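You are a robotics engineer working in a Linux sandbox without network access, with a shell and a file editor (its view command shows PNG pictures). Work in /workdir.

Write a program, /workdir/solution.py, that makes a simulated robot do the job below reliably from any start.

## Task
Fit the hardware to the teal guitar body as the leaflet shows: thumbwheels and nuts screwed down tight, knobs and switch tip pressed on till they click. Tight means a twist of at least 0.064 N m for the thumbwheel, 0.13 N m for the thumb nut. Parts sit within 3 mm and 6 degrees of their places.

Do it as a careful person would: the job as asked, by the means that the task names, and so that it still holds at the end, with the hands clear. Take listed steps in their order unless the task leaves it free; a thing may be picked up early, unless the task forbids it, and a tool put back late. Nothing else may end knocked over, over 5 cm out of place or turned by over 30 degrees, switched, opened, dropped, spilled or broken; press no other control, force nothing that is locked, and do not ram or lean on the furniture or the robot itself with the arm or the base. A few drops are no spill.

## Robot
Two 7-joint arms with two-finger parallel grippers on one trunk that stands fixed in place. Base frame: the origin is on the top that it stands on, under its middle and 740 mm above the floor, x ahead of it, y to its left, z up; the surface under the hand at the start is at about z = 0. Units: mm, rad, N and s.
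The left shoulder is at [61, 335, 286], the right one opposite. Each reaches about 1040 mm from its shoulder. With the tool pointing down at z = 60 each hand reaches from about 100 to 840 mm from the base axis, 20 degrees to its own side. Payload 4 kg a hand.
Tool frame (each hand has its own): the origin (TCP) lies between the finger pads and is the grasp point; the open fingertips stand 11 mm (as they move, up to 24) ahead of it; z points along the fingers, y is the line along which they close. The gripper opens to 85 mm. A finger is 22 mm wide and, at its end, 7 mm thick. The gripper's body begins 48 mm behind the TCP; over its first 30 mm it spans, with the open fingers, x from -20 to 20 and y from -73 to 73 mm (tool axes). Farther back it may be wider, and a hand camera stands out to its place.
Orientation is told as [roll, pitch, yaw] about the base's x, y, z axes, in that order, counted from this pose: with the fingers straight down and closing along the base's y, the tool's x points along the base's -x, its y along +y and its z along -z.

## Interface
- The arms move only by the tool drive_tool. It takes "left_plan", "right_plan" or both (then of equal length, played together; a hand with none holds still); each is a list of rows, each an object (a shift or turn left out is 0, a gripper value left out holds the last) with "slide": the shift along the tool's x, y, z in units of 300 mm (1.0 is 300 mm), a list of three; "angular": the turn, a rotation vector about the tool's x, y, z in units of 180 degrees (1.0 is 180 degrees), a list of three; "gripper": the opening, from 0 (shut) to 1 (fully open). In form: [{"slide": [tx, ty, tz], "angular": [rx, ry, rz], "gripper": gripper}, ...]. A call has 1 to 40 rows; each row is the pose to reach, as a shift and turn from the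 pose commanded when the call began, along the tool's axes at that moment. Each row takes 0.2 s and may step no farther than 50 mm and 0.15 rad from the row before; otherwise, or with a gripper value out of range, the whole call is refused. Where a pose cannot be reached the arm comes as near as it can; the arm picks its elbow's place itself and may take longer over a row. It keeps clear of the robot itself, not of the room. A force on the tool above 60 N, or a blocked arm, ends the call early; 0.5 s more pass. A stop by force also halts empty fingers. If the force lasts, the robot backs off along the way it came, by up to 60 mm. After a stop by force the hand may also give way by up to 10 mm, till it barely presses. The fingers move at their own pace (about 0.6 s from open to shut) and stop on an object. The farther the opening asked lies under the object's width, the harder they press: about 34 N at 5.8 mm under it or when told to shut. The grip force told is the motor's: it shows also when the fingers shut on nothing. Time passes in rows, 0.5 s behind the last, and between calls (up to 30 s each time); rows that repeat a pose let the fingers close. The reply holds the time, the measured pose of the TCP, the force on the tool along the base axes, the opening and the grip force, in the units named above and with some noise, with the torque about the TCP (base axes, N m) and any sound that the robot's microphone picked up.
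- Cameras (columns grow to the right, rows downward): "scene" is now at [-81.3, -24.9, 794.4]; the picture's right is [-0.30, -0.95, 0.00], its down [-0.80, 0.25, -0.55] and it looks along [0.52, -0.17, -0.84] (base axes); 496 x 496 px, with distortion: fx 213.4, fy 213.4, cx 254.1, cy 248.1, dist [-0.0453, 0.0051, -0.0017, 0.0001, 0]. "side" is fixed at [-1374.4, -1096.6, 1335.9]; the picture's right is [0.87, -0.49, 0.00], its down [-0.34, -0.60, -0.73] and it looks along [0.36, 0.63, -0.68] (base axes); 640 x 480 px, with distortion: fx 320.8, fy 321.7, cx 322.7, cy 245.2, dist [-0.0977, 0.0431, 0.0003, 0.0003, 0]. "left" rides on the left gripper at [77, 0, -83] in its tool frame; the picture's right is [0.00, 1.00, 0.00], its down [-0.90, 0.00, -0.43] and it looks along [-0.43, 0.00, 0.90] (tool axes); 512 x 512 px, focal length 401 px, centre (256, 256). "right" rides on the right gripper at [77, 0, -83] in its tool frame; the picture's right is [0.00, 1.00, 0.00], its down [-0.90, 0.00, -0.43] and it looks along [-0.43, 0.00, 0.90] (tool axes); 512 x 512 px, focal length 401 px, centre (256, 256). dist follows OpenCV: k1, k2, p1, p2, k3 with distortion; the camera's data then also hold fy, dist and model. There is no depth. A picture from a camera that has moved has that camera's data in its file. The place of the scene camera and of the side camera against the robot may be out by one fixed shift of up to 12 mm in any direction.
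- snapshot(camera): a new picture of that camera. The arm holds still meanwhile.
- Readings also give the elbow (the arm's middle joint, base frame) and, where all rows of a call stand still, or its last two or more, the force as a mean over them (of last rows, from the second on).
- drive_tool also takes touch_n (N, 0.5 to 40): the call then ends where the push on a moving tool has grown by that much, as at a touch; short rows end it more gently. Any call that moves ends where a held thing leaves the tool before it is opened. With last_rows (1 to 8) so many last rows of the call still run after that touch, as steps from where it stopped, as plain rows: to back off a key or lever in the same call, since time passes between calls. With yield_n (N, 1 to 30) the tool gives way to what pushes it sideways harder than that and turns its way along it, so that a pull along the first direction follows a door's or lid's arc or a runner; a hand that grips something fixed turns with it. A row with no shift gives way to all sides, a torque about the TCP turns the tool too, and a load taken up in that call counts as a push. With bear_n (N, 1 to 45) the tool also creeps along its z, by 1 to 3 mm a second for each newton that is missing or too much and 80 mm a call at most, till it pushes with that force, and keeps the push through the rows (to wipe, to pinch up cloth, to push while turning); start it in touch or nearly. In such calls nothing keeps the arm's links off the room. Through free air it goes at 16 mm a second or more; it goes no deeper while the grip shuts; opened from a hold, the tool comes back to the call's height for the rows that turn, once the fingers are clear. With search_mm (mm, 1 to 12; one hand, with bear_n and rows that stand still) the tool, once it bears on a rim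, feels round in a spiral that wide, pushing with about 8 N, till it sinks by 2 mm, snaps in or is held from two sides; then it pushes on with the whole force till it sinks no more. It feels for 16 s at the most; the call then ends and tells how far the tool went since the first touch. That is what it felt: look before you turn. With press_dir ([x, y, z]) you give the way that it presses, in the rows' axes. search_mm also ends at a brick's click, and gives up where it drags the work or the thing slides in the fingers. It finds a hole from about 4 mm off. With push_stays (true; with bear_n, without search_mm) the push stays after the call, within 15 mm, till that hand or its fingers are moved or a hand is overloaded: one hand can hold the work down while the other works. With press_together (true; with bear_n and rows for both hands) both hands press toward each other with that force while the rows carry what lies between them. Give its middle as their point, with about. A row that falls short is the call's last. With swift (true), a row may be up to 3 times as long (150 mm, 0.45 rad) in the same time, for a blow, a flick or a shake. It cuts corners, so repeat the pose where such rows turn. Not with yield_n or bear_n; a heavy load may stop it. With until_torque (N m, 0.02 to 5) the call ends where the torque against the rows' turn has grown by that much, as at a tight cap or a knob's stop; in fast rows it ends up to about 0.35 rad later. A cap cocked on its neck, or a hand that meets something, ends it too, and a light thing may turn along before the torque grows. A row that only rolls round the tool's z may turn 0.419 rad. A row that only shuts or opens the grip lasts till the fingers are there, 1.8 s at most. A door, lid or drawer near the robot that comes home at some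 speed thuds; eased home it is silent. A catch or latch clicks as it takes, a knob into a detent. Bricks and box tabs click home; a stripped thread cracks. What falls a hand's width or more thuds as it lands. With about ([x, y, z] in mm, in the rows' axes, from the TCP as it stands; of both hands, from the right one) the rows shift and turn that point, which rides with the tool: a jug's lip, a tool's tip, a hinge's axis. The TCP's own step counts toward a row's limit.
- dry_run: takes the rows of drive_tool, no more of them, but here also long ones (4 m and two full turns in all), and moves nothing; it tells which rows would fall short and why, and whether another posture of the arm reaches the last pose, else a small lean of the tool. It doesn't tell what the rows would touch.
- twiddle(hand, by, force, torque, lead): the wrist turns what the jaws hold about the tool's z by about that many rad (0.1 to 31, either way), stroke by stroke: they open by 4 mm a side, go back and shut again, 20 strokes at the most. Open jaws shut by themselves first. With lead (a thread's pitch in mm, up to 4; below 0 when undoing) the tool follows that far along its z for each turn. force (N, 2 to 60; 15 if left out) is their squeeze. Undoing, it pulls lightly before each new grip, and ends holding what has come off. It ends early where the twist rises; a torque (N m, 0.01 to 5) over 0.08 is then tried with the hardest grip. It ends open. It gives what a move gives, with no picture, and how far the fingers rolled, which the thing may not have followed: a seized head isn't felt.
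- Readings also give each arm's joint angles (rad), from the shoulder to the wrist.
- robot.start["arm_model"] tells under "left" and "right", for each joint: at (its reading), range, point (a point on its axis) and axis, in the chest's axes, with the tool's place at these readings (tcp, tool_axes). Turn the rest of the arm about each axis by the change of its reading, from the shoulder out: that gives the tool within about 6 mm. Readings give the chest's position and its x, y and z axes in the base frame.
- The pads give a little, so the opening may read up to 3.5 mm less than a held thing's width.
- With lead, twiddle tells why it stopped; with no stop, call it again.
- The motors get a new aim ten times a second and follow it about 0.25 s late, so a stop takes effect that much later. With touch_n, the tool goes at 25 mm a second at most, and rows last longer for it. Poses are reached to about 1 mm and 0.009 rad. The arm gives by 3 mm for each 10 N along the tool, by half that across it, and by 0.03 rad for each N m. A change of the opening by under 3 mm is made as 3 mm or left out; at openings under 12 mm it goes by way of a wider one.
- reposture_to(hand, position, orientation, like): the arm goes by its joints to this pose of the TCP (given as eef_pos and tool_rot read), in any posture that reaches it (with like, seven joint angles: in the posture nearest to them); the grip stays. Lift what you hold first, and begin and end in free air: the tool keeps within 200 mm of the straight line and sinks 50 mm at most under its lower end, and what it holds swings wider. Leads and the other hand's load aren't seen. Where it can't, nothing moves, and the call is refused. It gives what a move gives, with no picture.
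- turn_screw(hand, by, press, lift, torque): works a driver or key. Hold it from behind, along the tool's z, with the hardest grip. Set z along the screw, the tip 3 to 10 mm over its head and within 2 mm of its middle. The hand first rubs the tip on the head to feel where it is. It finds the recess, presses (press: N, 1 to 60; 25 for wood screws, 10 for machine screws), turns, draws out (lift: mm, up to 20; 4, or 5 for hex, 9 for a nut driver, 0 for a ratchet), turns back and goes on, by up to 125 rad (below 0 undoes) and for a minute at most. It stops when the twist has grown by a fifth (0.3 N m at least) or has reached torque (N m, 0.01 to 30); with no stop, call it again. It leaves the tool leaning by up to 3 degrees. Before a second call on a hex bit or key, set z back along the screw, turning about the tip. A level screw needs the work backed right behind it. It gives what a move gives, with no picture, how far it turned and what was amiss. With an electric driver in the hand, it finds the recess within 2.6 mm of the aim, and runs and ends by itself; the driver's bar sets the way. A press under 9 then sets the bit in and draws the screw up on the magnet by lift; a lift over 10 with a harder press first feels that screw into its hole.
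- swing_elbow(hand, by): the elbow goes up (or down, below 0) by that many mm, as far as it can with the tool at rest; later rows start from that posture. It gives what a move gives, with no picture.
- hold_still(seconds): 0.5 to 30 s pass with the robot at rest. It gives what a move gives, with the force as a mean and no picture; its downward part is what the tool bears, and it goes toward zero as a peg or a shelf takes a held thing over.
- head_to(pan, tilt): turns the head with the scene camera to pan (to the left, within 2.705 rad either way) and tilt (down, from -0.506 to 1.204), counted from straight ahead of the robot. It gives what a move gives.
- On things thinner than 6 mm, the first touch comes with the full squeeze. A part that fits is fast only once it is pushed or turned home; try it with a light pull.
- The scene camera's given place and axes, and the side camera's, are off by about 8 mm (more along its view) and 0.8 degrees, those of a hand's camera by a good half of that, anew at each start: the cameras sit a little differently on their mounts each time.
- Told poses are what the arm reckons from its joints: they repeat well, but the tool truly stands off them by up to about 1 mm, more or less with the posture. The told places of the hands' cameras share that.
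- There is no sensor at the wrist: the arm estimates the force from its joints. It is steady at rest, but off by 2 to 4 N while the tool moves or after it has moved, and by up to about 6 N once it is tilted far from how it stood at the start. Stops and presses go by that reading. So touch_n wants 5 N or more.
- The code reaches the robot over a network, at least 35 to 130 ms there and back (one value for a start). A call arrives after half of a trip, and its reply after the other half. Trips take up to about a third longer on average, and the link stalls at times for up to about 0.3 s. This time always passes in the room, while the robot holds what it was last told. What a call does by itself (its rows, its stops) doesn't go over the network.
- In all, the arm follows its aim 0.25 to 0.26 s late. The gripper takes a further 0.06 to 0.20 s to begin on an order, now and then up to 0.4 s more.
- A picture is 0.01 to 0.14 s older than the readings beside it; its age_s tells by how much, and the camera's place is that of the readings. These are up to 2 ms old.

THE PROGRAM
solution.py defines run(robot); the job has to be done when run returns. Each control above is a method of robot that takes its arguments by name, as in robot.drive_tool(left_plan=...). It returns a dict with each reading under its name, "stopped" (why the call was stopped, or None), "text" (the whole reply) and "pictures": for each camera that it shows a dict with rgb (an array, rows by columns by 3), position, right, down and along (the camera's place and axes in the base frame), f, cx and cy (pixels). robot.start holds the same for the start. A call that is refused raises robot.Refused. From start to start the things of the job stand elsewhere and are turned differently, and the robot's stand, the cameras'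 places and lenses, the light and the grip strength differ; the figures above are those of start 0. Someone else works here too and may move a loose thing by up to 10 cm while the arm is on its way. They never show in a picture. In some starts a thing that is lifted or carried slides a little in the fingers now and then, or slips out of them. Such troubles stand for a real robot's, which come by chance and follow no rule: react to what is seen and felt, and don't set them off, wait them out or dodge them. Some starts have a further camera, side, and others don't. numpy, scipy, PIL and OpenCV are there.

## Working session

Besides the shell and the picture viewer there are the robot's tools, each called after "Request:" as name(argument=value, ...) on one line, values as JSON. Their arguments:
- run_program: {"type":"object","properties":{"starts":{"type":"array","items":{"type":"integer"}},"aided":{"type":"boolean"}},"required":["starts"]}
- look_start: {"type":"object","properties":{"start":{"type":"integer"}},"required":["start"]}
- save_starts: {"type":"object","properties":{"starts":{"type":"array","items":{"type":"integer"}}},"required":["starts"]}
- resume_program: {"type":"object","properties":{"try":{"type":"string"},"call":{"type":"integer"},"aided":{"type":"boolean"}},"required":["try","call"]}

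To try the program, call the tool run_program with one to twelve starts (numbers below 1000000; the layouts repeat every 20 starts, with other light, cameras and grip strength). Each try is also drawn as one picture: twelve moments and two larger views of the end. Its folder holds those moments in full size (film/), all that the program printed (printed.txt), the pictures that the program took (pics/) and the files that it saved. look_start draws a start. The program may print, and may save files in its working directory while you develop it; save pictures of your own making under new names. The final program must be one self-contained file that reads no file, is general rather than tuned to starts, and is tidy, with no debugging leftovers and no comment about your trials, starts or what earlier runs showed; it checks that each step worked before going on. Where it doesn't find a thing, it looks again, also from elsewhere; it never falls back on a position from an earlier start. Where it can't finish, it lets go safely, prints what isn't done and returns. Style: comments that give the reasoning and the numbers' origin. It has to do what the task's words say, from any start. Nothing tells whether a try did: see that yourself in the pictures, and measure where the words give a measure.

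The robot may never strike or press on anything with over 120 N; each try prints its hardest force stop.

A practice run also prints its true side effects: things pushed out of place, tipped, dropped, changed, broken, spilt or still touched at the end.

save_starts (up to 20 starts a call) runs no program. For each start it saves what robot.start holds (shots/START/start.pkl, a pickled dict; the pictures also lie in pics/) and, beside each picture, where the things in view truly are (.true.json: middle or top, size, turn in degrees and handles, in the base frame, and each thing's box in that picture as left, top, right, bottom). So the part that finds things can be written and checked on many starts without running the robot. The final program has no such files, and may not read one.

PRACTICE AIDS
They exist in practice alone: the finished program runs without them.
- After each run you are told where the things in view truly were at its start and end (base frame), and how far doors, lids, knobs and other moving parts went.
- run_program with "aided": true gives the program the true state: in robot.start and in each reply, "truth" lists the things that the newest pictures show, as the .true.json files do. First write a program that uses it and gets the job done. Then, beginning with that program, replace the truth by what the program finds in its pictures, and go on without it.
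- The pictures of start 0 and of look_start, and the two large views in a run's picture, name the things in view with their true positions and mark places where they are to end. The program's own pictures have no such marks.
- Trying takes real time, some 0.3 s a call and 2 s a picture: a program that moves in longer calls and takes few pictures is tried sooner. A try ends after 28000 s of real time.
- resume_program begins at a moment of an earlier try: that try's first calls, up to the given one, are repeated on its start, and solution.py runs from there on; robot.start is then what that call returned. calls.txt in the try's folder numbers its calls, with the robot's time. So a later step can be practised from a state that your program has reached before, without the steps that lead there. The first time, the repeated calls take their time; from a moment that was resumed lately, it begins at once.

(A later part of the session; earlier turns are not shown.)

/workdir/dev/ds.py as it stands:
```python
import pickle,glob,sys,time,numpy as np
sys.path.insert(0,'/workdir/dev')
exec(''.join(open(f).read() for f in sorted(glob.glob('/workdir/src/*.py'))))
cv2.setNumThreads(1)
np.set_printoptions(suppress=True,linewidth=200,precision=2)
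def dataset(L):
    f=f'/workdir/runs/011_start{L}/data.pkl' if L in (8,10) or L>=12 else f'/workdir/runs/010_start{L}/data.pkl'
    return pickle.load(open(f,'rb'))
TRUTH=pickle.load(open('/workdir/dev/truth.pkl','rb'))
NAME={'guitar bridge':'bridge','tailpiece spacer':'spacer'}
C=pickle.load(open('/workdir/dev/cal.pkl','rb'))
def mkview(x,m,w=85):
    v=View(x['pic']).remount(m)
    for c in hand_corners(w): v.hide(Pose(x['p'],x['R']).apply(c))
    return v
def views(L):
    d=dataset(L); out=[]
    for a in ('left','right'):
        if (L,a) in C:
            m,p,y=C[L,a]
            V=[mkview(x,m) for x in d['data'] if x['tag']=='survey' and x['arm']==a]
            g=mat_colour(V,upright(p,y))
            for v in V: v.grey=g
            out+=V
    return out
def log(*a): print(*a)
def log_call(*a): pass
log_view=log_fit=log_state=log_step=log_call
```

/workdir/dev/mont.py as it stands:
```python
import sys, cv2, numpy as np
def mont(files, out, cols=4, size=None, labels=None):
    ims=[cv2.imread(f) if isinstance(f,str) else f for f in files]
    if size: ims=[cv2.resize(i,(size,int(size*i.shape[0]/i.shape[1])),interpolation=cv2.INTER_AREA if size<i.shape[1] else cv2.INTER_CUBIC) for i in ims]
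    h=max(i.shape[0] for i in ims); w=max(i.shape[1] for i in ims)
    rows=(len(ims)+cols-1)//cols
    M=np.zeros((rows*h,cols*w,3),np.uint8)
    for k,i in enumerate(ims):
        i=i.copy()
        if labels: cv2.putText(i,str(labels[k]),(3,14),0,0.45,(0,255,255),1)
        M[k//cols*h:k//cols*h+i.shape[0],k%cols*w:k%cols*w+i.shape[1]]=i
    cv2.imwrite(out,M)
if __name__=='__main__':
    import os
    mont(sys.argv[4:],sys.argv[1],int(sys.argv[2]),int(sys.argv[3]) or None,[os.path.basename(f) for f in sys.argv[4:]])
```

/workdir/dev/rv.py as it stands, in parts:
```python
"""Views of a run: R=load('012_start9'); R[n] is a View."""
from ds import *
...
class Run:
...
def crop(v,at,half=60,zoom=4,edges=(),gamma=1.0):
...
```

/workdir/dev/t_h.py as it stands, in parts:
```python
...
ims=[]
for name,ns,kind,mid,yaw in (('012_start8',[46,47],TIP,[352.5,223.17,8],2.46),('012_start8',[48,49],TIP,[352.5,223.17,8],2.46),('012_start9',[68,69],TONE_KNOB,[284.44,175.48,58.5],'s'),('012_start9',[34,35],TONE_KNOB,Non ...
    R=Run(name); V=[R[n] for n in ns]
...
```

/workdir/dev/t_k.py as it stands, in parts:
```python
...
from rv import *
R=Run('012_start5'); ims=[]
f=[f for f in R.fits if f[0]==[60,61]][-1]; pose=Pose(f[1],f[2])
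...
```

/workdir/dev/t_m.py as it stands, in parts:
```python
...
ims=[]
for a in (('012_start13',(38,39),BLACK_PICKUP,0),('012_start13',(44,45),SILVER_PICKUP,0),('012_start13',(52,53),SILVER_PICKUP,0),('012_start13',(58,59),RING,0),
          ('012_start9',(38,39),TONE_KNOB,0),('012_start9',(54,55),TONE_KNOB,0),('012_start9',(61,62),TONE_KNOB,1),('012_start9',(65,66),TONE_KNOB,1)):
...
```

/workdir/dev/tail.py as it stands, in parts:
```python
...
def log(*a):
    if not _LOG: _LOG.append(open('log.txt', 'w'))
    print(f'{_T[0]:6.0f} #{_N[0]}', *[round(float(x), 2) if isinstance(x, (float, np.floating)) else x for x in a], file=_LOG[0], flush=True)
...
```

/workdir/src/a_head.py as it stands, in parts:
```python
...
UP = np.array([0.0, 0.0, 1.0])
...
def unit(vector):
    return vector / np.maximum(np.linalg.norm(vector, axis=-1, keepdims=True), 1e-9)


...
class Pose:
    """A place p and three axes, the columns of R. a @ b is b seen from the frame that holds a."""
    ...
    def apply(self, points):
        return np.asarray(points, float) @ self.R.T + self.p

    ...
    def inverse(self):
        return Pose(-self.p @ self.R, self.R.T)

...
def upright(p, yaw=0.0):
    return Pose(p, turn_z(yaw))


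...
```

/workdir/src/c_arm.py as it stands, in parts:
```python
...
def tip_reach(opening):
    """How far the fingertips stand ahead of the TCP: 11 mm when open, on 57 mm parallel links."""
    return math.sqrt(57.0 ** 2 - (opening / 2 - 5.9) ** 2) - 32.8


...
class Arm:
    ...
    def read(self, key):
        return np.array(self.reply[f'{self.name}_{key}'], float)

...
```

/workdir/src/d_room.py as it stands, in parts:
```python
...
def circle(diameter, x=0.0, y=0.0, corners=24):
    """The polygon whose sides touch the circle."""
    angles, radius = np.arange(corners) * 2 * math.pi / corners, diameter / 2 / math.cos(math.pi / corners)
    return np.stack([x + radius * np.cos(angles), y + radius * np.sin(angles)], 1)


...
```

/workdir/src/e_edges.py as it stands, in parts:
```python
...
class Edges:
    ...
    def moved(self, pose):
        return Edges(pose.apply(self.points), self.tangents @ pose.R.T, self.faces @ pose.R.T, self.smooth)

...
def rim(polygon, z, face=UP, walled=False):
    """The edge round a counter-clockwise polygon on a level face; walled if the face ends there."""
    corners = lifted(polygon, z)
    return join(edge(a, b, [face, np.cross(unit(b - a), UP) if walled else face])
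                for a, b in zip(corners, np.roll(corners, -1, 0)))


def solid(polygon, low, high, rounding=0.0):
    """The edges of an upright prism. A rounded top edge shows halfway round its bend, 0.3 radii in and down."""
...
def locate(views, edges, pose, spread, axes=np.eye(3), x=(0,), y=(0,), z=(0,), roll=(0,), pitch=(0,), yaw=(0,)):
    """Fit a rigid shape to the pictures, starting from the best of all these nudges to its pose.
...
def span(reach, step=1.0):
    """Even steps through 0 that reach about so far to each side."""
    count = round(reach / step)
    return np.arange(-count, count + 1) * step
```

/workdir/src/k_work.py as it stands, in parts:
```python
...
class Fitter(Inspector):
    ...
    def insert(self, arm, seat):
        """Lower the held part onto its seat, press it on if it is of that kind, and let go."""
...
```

View /workdir/dev/v/m.png

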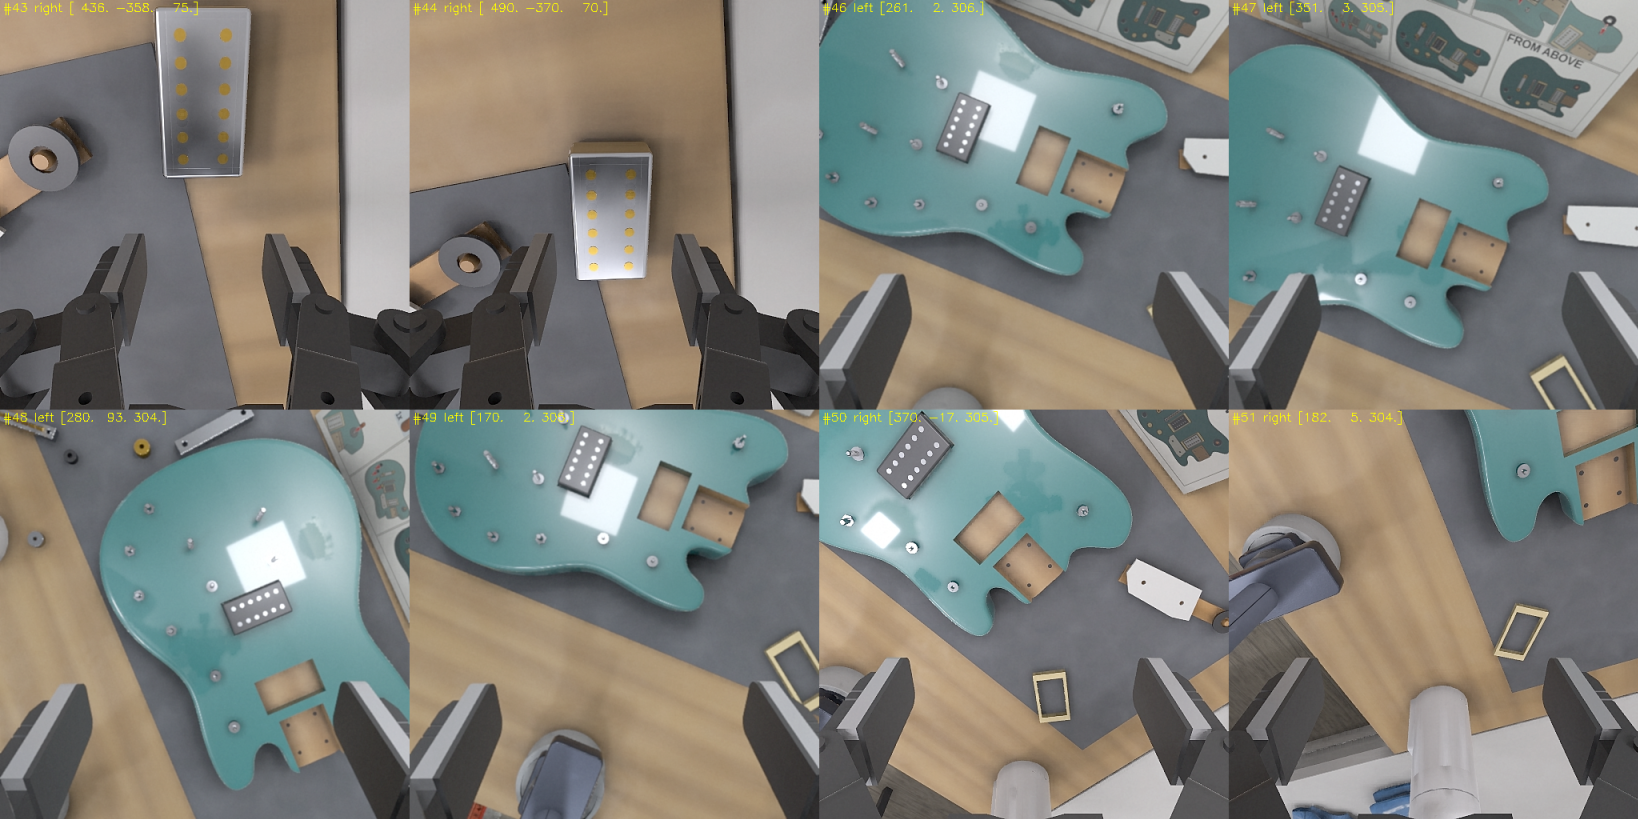

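```bash
cd /workdir; cat dev/t_near.py; python dev/t_near.py 014_start17 470 -470 10 0 180 8
```

```text
import sys; sys.path.insert(0,'/workdir/dev')
from rv import *
R=Run(sys.argv[1]); p=np.array([float(a) for a in sys.argv[2:5]]); lo,hi=int(sys.argv[5]),int(sys.argv[6])
c=[]
for n,m in R.meta.items():
    if lo<=n<=hi:
        q=Pose(*m['told']).local(p)
        if q[2]>0 and abs(q[0]/q[2])<.58 and -.58<q[1]/q[2]<.3: c.append((np.linalg.norm(q),n))
ns=[n for _,n in sorted(c)[:int(sys.argv[7]) if len(sys.argv)>7 else 4]]; print(ns)
ims=[crop(R[n],p,130,2,gamma=.75) for n in ns]
w=min(3,len(ims)); ims+=[ims[0]*0]*(-len(ims)%w)
cv2.imwrite('/workdir/dev/v/'+(sys.argv[8] if len(sys.argv)>8 else 'm')+'.png',np.vstack([np.hstack(ims[k:k+w]) for k in range(0,len(ims),w)]))
[113, 177, 81, 55, 145, 119, 151, 87]
```

View /workdir/dev/v/m.png

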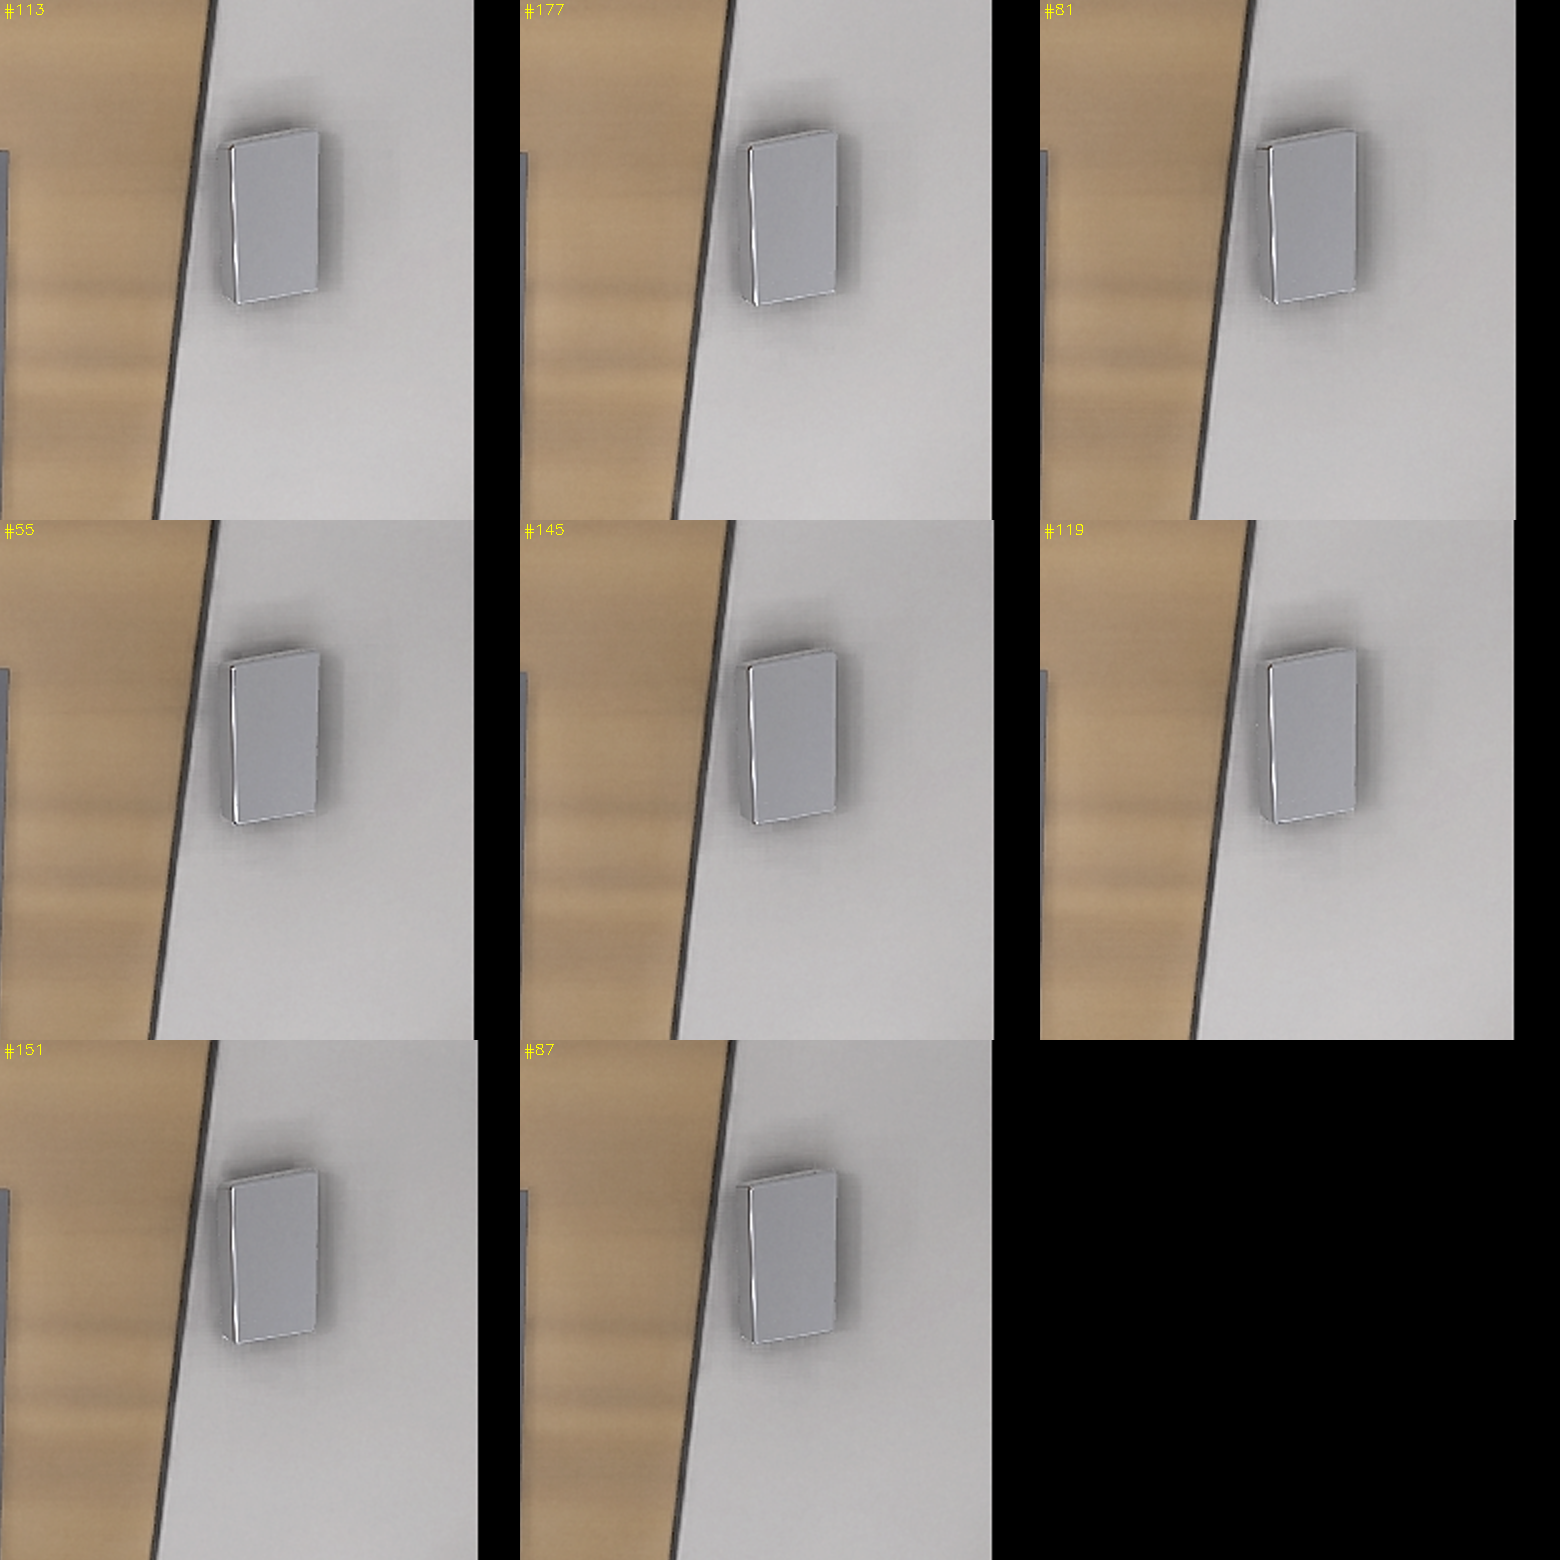

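```bash
cd /workdir; cat > dev/t_knob.py <<'E'
import sys; sys.path.insert(0,'/workdir/dev')
from rv import *
data=[]
for name in ['014_start13','014_start8','014_start19','014_start17','014_start5','012_start13','012_start2','012_start8','012_start9','012_start5']:
    R=Run(name)
    for ns,p,Rm,k in R.fits:
        if 'knob' in k and len(ns)==2 and p[2]<8 and abs(Rm[2,2])>.9:
            try: data.append((name,k,[R[n] for n in ns],p))
            except Exception as e: pass
print(len(data))
for d,h,r in [(25,16,1),(25,16,2),(25,16,3),(24.4,16,1),(24.4,16,2),(25,15,1)]:
    E=solid(circle(d),0,h,r); out={}
    for name,k,views,p in data:
        pose,m=locate(views,E,upright([p[0],p[1],2]),[1,1,1,0,0,0],x=span(3),y=span(3),z=span(1.5,1.5))
        out.setdefault(k,[]).append((pose.p[2],m.mean()))
    for k,v in out.items():
        v=np.array(v); print(d,h,r,k,'z',v[:,0].round(1),'match',v[:,1].mean().round(3))
ims=[]
for name,k,views,p in data[:12]:
    ims.append(crop(views[1],p+[0,0,8],55,3,gamma=.5))
ims+=[ims[0]*0]*(-len(ims)%4)
cv2.imwrite('/workdir/dev/v/m.png',np.vstack([np.hstack(ims[k:k+4]) for k in range(0,len(ims),4)]))
print([(n,p.round()) for n,k,v,p in data])
E
python dev/t_knob.py
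```

```text
Traceback (most recent call last):
  File "/workdir/dev/t_knob.py", line 6, in <module>
    for ns,p,Rm,k in R.fits:
        ^^^^^^^^^
ValueError: not enough values to unpack (expected 4, got 3)
```

View /workdir/dev/v/m.png

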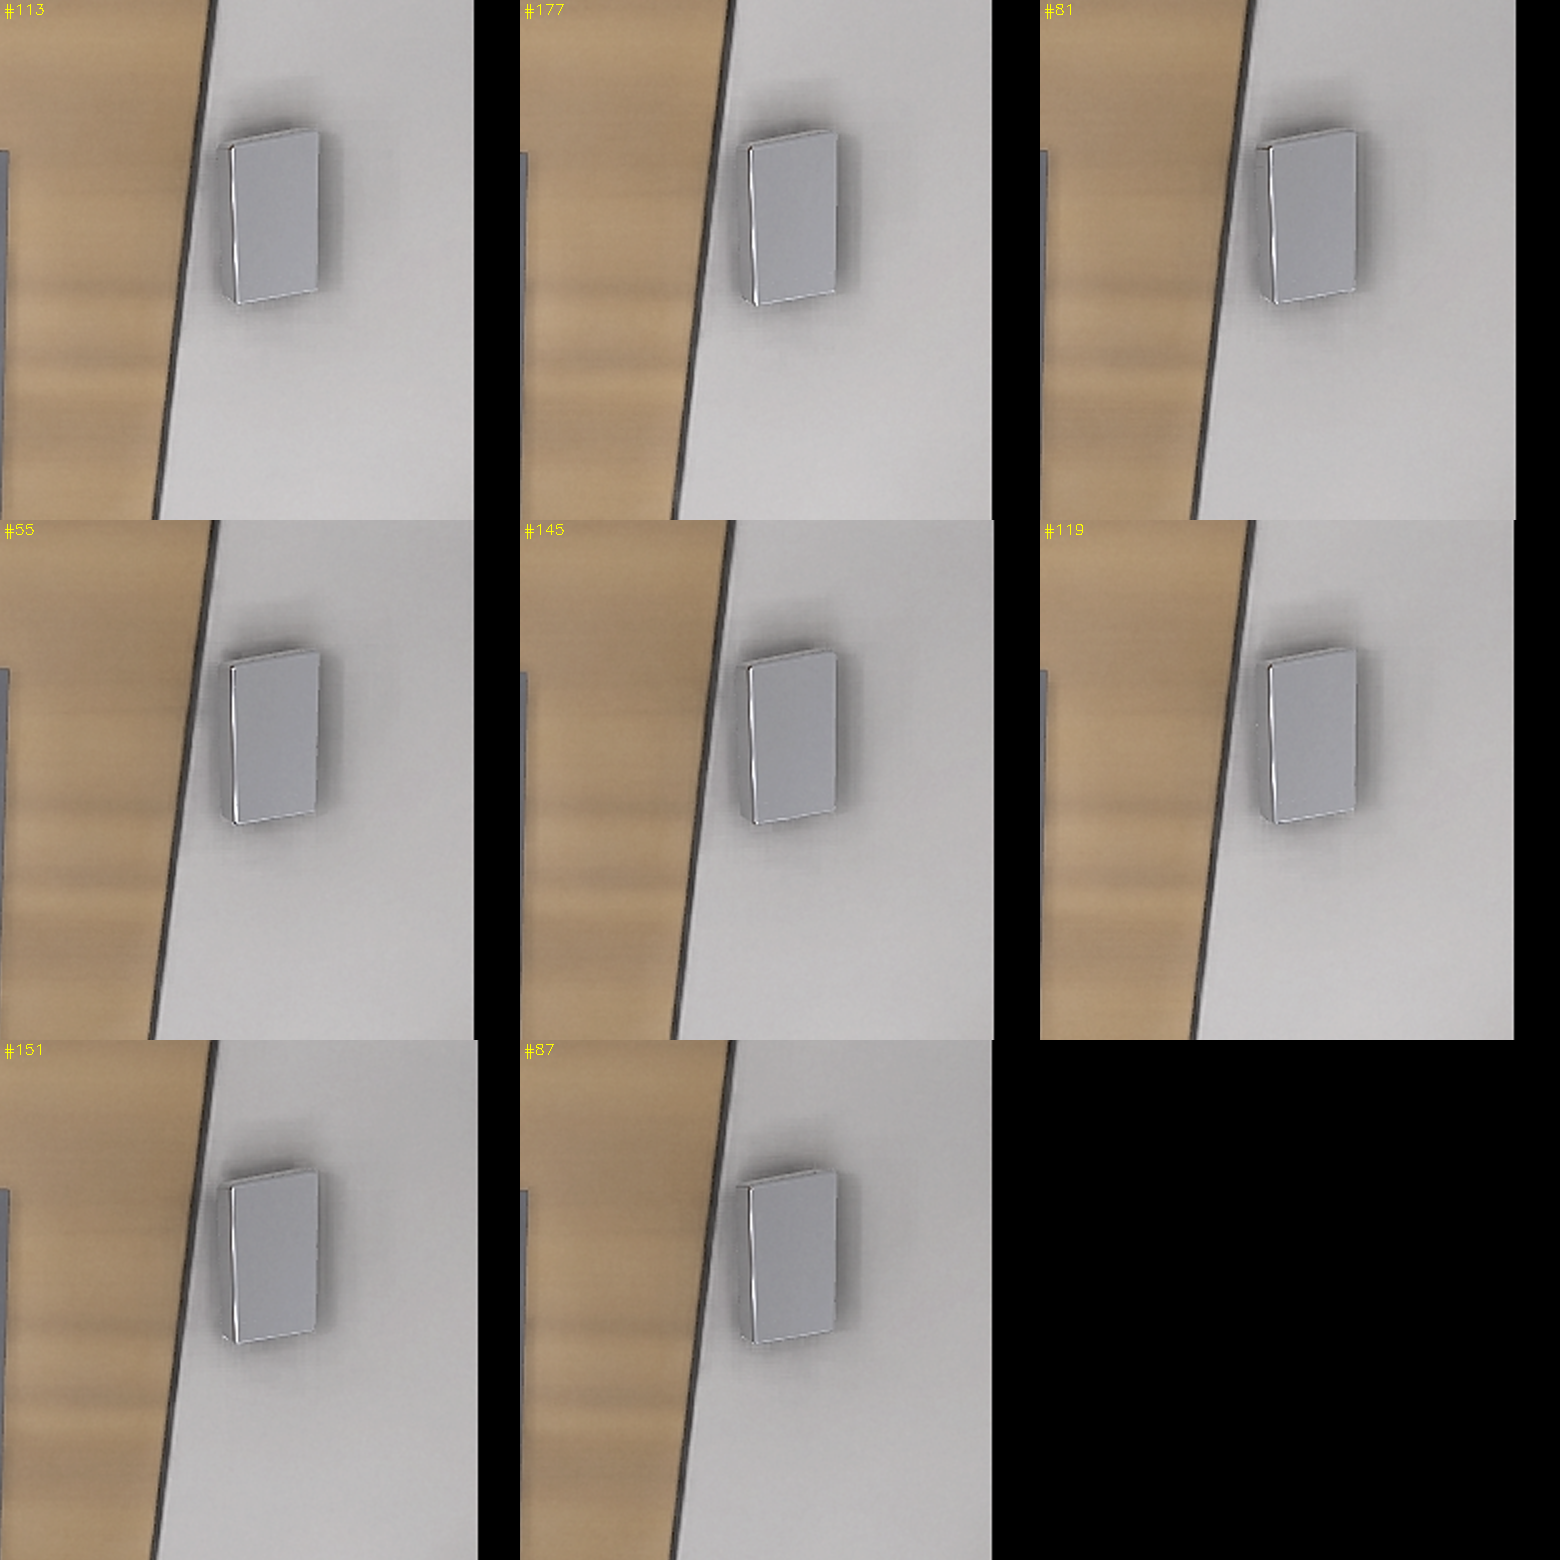

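```bash
cd /workdir; python - <<'E'
import re
s=open('dev/t_knob.py').read()
s=s.replace("""    for ns,p,Rm,k in R.fits:
        if 'knob' in k""","""    old={int(m.group(1)):m.group(2) for m in re.finditer(r'#(\\d+) loose (\\w+ knob)',open(R.d+'/log.txt').read())}
    for ns,p,Rm,*k in R.fits:
        k=k[0] if k else old.get(ns[-1],'')
        if 'knob' in k""")
open('dev/t_knob.py','w').write(s)
E
python dev/t_knob.py
```

```text
14
25 16 1 tone knob z [-1.5 -0.2  0.   0.9  1.  -0.6  0.6  1.1 -0.5  2.3  1.1 -2.2  3.2  1.2] match 0.651
25 16 2 tone knob z [-0.1 -0.3 -0.7  1.7  1.   0.4 -1.5 -0.3  0.6  1.6 -0.1 -1.1  3.1  0.5] match 0.711
25 16 3 tone knob z [ 1.1  0.5  0.9  1.1  1.2  0.8  0.1  0.4  0.2  1.6  3.9 -0.1  0.1  1.2] match 0.744
24.4 16 1 tone knob z [-0.3 -0.7 -0.9  0.8  1.1 -0.1 -1.4 -0.8  0.3 -0.5  2.1 -1.2  3.9  1.7] match 0.714
24.4 16 2 tone knob z [ 0.8  0.5  0.7  0.6  0.8  0.6 -0.4 -0.1  0.4  1.1  3.4  0.1  0.3  1. ] match 0.731
25 15 1 tone knob z [ 1.9  0.8 -1.3  1.8  1.9 -1.1  1.7  1.4  0.4  2.9  2.2 -0.6  0.1  2.4] match 0.674
[('014_start13', array([447., 144.,  -2.])), ('014_start13', array([447., 143.,   0.])), ('014_start13', array([361., 188.,  -2.])), ('014_start13', array([362., 188.,  -2.])), ('014_start13', array([362., 188.,  -2.])), ('014_start8', array([421., 203.,  -0.])), ('014_start8', array([348., 292.,  -3.])), ('014_start8', array([348., 291.,  -3.])), ('014_start19', array([513., 424.,  -1.])), ('014_start19', array([200., 409.,   4.])), ('014_start17', array([528., 379.,   1.])), ('014_start17', array([588., 349.,  -2.])), ('014_start5', array([488., 423.,   2.])), ('014_start5', array([347., 352.,   1.]))]
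```

View /workdir/dev/v/m.png

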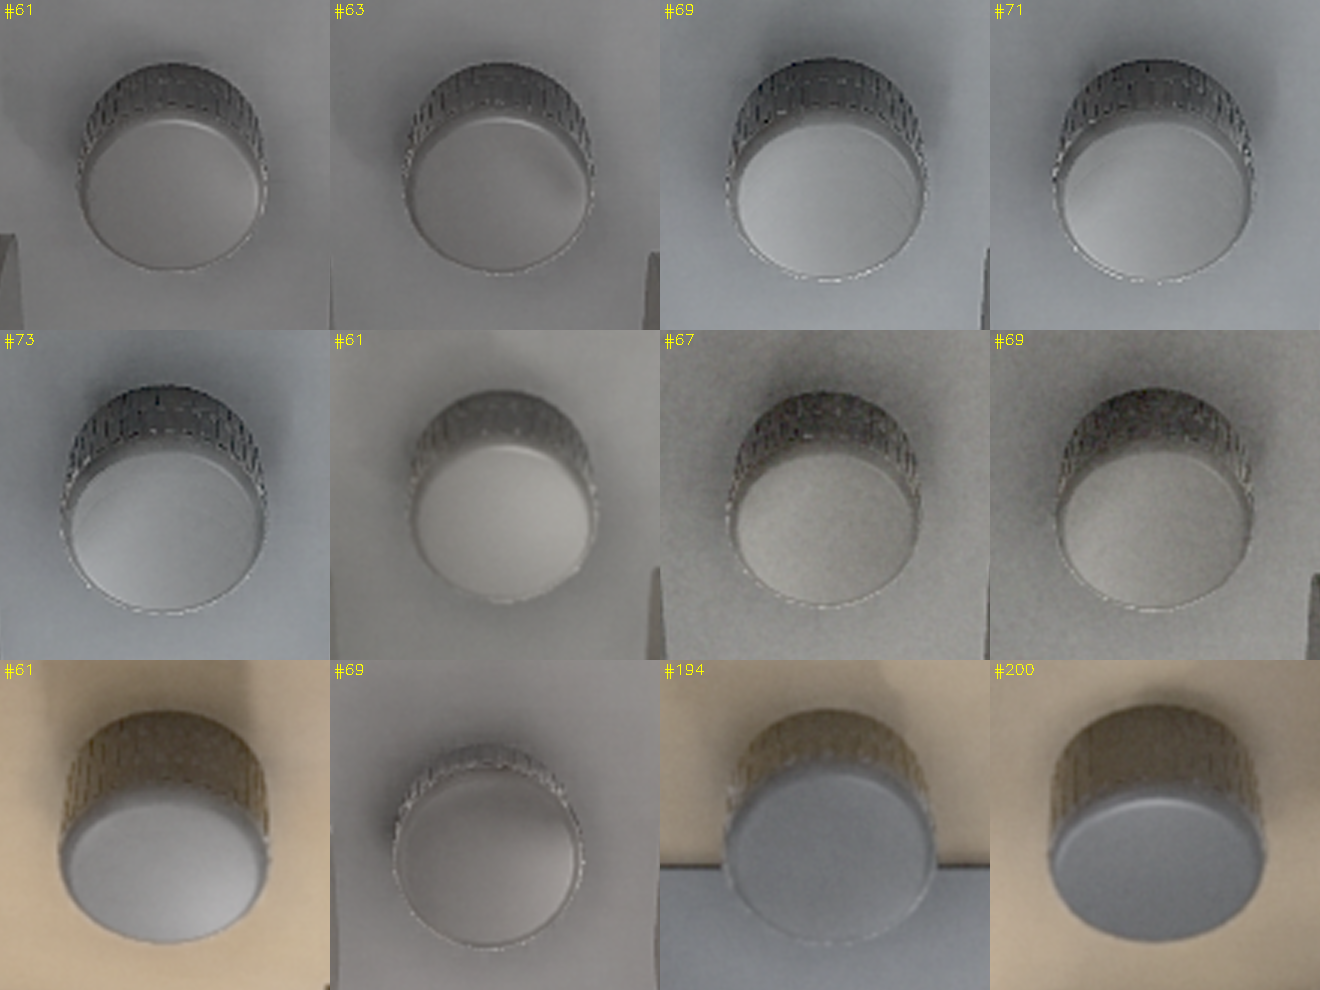

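```bash
cd /workdir; grep -c 'loose volume' runs/*/log.txt | grep -v ':0'; cat > dev/t_knob2.py <<'E'
import sys,re; sys.path.insert(0,'/workdir/dev')
from rv import *
data=[];held=[]
for name in ['014_start13','014_start8','014_start19','014_start17','014_start5']+[os.path.basename(d) for d in glob.glob('/workdir/runs/012*')]:
    R=Run(name); txt=open(R.d+'/log.txt').read()
    old={int(m.group(1)):m.group(2) for m in re.finditer(r'#(\d+) loose (\w+ knob)',txt)}
    oldh={int(m.group(1)):m.group(2) for m in re.finditer(r'#(\d+) held (\w+ knob)',txt)}
    room=None
    for ns,p,Rm,*k in R.fits:
        if len(ns)==2 and ns[-1] in old and p[2]<8:
            onmat=cv2.pointPolygonTest(R.state['mat'].astype(np.float32),(float(p[0]),float(p[1])),True)>-8
            data.append((name,old[ns[-1]],[R[n] for n in ns],p,2*onmat))
print(len(data))
for d,h,r in [(25,16,1),(25,16,3),(25,16,4),(25,15.5,3),(25,15,3),(24.6,15.5,2.5),(24.6,16,3),(25,15.5,4)]:
    E=solid(circle(d),0,h,r); out={}
    for name,k,views,p,fl in data:
        pose,m=locate(views,E,upright([p[0],p[1],fl]),[1,1,1,0,0,0],x=span(3),y=span(3),z=span(1.5,1.5))
        out.setdefault(k,[]).append((pose.p[2]-fl,m.mean()))
    for k,v in out.items():
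        v=np.array(v); print(d,h,r,k,'z',v[:,0].round(1),'mean %.2f sd %.2f'%(v[:,0].mean(),v[:,0].std()),'match',v[:,1].mean().round(3))
E
python dev/t_knob2.py
```

```text
runs/012_start9/log.txt:2
14
25 16 1 tone knob z [-3.5 -2.2 -2.  -1.1 -1.  -2.6 -1.4 -0.9 -0.5  0.3 -0.9 -2.3  1.2 -0.8] mean -1.27 sd 1.16 match 0.651
25 16 3 tone knob z [-0.9 -1.5 -1.1 -0.9 -0.8 -1.2 -1.9 -1.6  0.1 -0.4  1.9 -0.1 -1.9 -0.8] mean -0.81 sd 0.95 match 0.744
25 16 4 tone knob z [-0.8 -1.2  0.2 -0.6  0.2 -0.8 -0.8 -1.   0.9  1.6 -0.7  0.6 -0.9  0.7] mean -0.18 sd 0.85 match 0.748
25 15.5 3 tone knob z [-0.5 -1.  -0.7 -0.3 -0.4 -1.  -1.6 -1.1  0.6  0.1  2.   0.4 -2.1 -0.7] mean -0.45 sd 1.00 match 0.732
25 15 3 tone knob z [ 0.1 -0.5 -0.1  0.1  0.2 -0.7 -1.2 -0.6  1.2  0.5 -0.7  0.7  0.2 -0.5] mean -0.09 sd 0.62 match 0.719
24.6 15.5 2.5 tone knob z [-0.4 -0.9 -0.5 -0.3 -0.3 -0.9 -1.3 -1.1  0.9  0.2  1.8  0.6 -2.1 -0. ] mean -0.31 sd 0.94 match 0.718
24.6 16 3 tone knob z [-1.4 -2.  -0.2 -0.6 -0.2 -1.5 -1.3  1.8 -0.   0.7  2.3  0.5 -1.7  0.7] mean -0.21 sd 1.26 match 0.731
25 15.5 4 tone knob z [-0.4 -0.9  0.7 -0.3  0.8 -0.5 -0.5 -0.7  1.3  2.  -1.2  1.3 -0.4  1.4] mean 0.17 sd 0.98 match 0.734
```

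```bash
cd /workdir; grep 'volume' runs/012_start9/log.txt | cut -c1-200; cat > dev/t_knob3.py <<'E'
import sys,re; sys.path.insert(0,'/workdir/dev')
from rv import *
ims=[]
for name in ['012_start9','014_start13','014_start8','014_start19','014_start17','014_start5']:
    R=Run(name); txt=open(R.d+'/log.txt').read()
    if name[:3]=='012':
        for m in re.finditer(r'#(\d+) loose volume knob at \[([^\]]*)\]',txt):
            n=int(m.group(1)); p=np.array(m.group(2).split(),float)
            for r in (1,2,3,3.5,4):
                pose,mm=locate([R[n-1],R[n]],solid(circle(25),0,16,r),upright([p[0],p[1],1]),[1,1,1,0,0,0],x=span(3),y=span(3),z=span(1.5,1.5)); print(n,r,pose.p,mm)
    for m in re.finditer(r'#(\d+) held (\w+ knob)',txt):
        v=R[int(m.group(1))]; H=v.tool@Pose(*v.meta['held']); row=[]
        pads=v.tool@Pose(UP*(tip_reach(v.meta['w'])-4)); own=pads.inverse()@H
        normal=unit(np.cross(v.tool.R[:,1],pads.p-v.camera.p)); axes=np.column_stack([normal,v.tool.R[:,1],np.cross(normal,v.tool.R[:,1])])
        for r in (1,3,3.5,4):
            E=solid(circle(25),0,16,r)
            pose,mm=locate([v],E.moved(own),pads,[1,.6,.02,0,.002,0],axes,x=span(8)); row+=[((pose.p-pads.p)@axes)[:2].round(2),mm.round(2)]
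            if r==3.5: ims.append(crop(v,H.apply([0,0,10]),70,2,[E.moved(pose@own)],.6))
        print(name,v.n,*row)
ims+=[ims[0]*0]*(-len(ims)%4)
cv2.imwrite('/workdir/dev/v/m.png',np.vstack([np.hstack(ims[k:k+4]) for k in range(0,len(ims),4)]))
E
python dev/t_knob3.py
```

```text
   221 #33 found volume knob [511.96 416.84  10.  ] -0.0  [np.float64(0.97)]
   221 #33 found volume knob [551.28 360.62   8.  ] -0.0  [np.float64(0.95)]
   906 #100 --- volume knob [-13. -98.   2.]
   906 #100 move volume knob left cost 0.51 w 25.22 lean 0.0 from [551.28 360.62   8.  ] to [251.25  24.7   48.05]
   920 #102 loose volume knob at [551.24 361.55   6.89] off [-0.04  0.93 -1.11] 0.0 match [0.88 0.8 ] paint 1.0
   948 #104 held volume knob [-0.17  0.25  0.64] [ 0.01 -0.07  0.  ] [0.78] | free [-0.64  0.21  1.22] [-0.   -1.42  0.  ] [0.82]
   977 #106 seat volume knob off [ 0.21  0.08 -0.57] tilt 0.8 yaw 0.0 match [0.9  0.85]
   977 #106 --- volume knob [ -63. -116.    2.]
   977 #106 move volume knob left cost 0.25 w 25.22 lean 0.0 from [511.96 416.84  10.  ] to [232.73  74.04  48.02]
   992 #108 loose volume knob at [512.55 418.19   9.48] off [ 0.59  1.35 -0.52] 0.0 match [0.88 0.8 ] paint 1.0
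  1015 #110 held volume knob [-0.25  0.42  0.97] [ 0.02 -0.07  0.  ] [0.8] | free [-0.91  0.4   1.75] [ 0.   -1.34  0.  ] [0.85]
  1044 #112 seat volume knob off [-0.3   0.07 -1.11] tilt 0.2 yaw 0.0 match [0.92 0.9 ]
102 1 [551.13 361.55  -0.54] [0.86 0.84]
102 2 [551.36 361.76   0.66] [0.76 0.77]
102 3 [551.04 361.95   0.68] [0.77 0.71]
102 3.5 [551.21 361.89   1.28] [0.73 0.69]
102 4 [551.39 361.74   0.57] [0.65 0.66]
108 1 [512.42 418.21   2.18] [0.88 0.83]
108 2 [512.48 418.42   3.35] [0.8  0.81]
108 3 [511.95 418.11   3.02] [0.78 0.8 ]
108 3.5 [512.2  418.17   3.73] [0.76 0.79]
108 4 [512.55 418.23   4.35] [0.75 0.77]
012_start9 37 [-0.43  0.31] [0.83] [-0.88 -0.13] [0.73] [-0.57  0.26] [0.68] [-0.51  0.23] [0.7]
012_start9 60 [-1.5   0.42] [0.77] [-2.21  0.63] [0.79] [-2.13  0.52] [0.7] [-1.71  0.34] [0.68]
012_start9 72 [-1.59  0.72] [0.47] [-2.31  0.3 ] [0.54] [-2.38  0.24] [0.53] [-2.41  0.16] [0.42]
012_start9 104 [-0.01  0.2 ] [0.73] [-0.18  0.28] [0.55] [-0.09  0.24] [0.51] [0.04 0.22] [0.63]
012_start9 110 [0.16 0.34] [0.75] [-0.17  0.57] [0.57] [-0.01  0.59] [0.55] [0.08 0.6 ] [0.61]
014_start13 65 [-0.75  0.07] [0.76] [-1.2  -0.17] [0.78] [-1.13 -0.2 ] [0.7] [-0.9  -0.04] [0.75]
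014_start13 75 [-1.54  0.24] [0.74] [-1.76  0.28] [0.6] [-2.11 -0.57] [0.54] [-1.09  0.01] [0.62]
014_start8 63 [-0.65 -0.9 ] [0.8] [-0.98 -0.72] [0.72] [-1.44 -0.22] [0.63] [-0.73 -0.85] [0.69]
014_start8 71 [-1.02  0.19] [0.75] [-1.52  0.84] [0.64] [-2.16  0.34] [0.55] [-0.77  0.25] [0.64]
014_start19 63 [-1.5  -0.44] [0.54] [-1.69 -0.85] [0.79] [-1.8  -0.84] [0.78] [-1.75 -0.91] [0.8]
014_start19 65 [0.33 0.15] [0.73] [-0.17  0.78] [0.77] [-0.25  0.93] [0.71] [-0.01  0.71] [0.71]
014_start19 71 [-0.17 -0.49] [0.37] [-1.4   0.22] [0.52] [-1.51 -0.15] [0.59] [-1.75 -0.36] [0.69]
014_start19 73 [-0.21  0.09] [0.57] [-2.86 -0.14] [0.67] [-2.93 -0.22] [0.72] [-2.99 -0.3 ] [0.72]
014_start17 196 [-0.05  0.21] [0.67] [-0.54  0.78] [0.72] [-0.48  0.61] [0.64] [-0.37  0.61] [0.65]
014_start5 49 [-0.91  0.03] [0.68] [-0.91 -0.06] [0.86] [-1.03 -0.14] [0.84] [-0.98 -0.06] [0.81]
014_start5 51 [-0.09 -0.3 ] [0.69] [-0.68 -0.98] [0.67] [-0.94 -0.99] [0.61] [-0.57 -0.81] [0.65]
014_start5 57 [-0.8   0.42] [0.74] [-0.98  0.33] [0.8] [-1.62  0.18] [0.79] [-0.91  0.33] [0.77]
014_start5 59 [ 0.05 -0.06] [0.92] [-0.03  0.02] [0.82] [-0.04 -0.08] [0.78] [-0.03 -0.05] [0.75]
```

```bash
cd /workdir; cat > dev/t_knob4.py <<'E'
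exec(open('dev/t_knob2.py').read().split('print(len(data))')[0])
R=Run('012_start9'); data+=[('x','volume',[R[101],R[102]],np.array([551.2,361.5,0]),0),('x','volume',[R[107],R[108]],np.array([512.5,418.2,0]),2)]
for r,di,hi in [(1,22,16),(1.5,22,16),(1.5,22.5,16),(2,22,16),(2,21.5,16),(1.5,21.5,16),(1.5,22,15.5)]:
    E=solid(circle(25),0,16,r)+rim(circle(di),hi); out={}
    for name,k,views,p,fl in data:
        pose,m=locate(views,E,upright([p[0],p[1],fl]),[1,1,1,0,0,0],x=span(3),y=span(3),z=span(1.5,1.5))
        out.setdefault(k,[]).append((pose.p[2]-fl,m.mean()))
    for k,v in out.items():
        v=np.array(v); print(r,di,hi,k,'z',v[:,0].round(1),'mean %.2f sd %.2f'%(v[:,0].mean(),v[:,0].std()),'match',v[:,1].mean().round(3))
E
python dev/t_knob4.py
```

```text
1 22 16 tone knob z [-0.5 -0.8  0.2 -0.5  0.2 -0.6 -0.7 -0.8 -0.4  0.6 -1.  -2.1 -1.  -0.8] mean -0.60 sd 0.64 match 0.698
1 22 16 volume z [-0.4  0.3] mean -0.01 sd 0.35 match 0.773
1.5 22 16 tone knob z [ 0.6 -2.   0.4  0.2  0.2  0.3 -0.6 -0.5  0.2  1.  -0.1 -1.5 -0.8 -0.4] mean -0.21 sd 0.79 match 0.7
1.5 22 16 volume z [0.3 1.4] mean 0.85 sd 0.57 match 0.754
1.5 22.5 16 tone knob z [-2.1 -1.8 -2.4 -1.1 -0.5 -2.1 -1.6 -1.6 -0.5  0.7 -0.7 -1.5 -0.8 -0.5] mean -1.18 sd 0.83 match 0.688
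1.5 22.5 16 volume z [0.2 1.4] mean 0.82 sd 0.58 match 0.781
2 22 16 tone knob z [-1.8 -2.2  0.5  0.5 -0.3 -1.6 -0.8 -1.1  0.   1.5  0.2 -0.9 -0.5 -1.5] mean -0.58 sd 1.01 match 0.687
2 22 16 volume z [1.1 1.9] mean 1.52 sd 0.42 match 0.739
2 21.5 16 tone knob z [-2.  -2.2  1.2  1.1  1.2 -1.1 -0.8 -1.9  0.4  1.9  1.2 -1.   1.6  0.3] mean -0.01 sd 1.38 match 0.666
2 21.5 16 volume z [1.2 2.1] mean 1.66 sd 0.49 match 0.705
1.5 21.5 16 tone knob z [-1.7 -2.5 -2.1  0.5  0.7  0.2 -0.2 -0.1 -0.   1.7  0.5 -1.6  1.2 -0.3] mean -0.26 sd 1.21 match 0.664
1.5 21.5 16 volume z [0.3 1.1] mean 0.69 sd 0.41 match 0.717
1.5 22 15.5 tone knob z [ 0.6 -2.  -1.5  0.3  0.5  0.1 -0.3 -0.4  0.2  1.3 -0.2 -1.6 -0.4 -1.7] mean -0.37 sd 0.95 match 0.69
1.5 22 15.5 volume z [0.1 1.3] mean 0.73 sd 0.58 match 0.747
```

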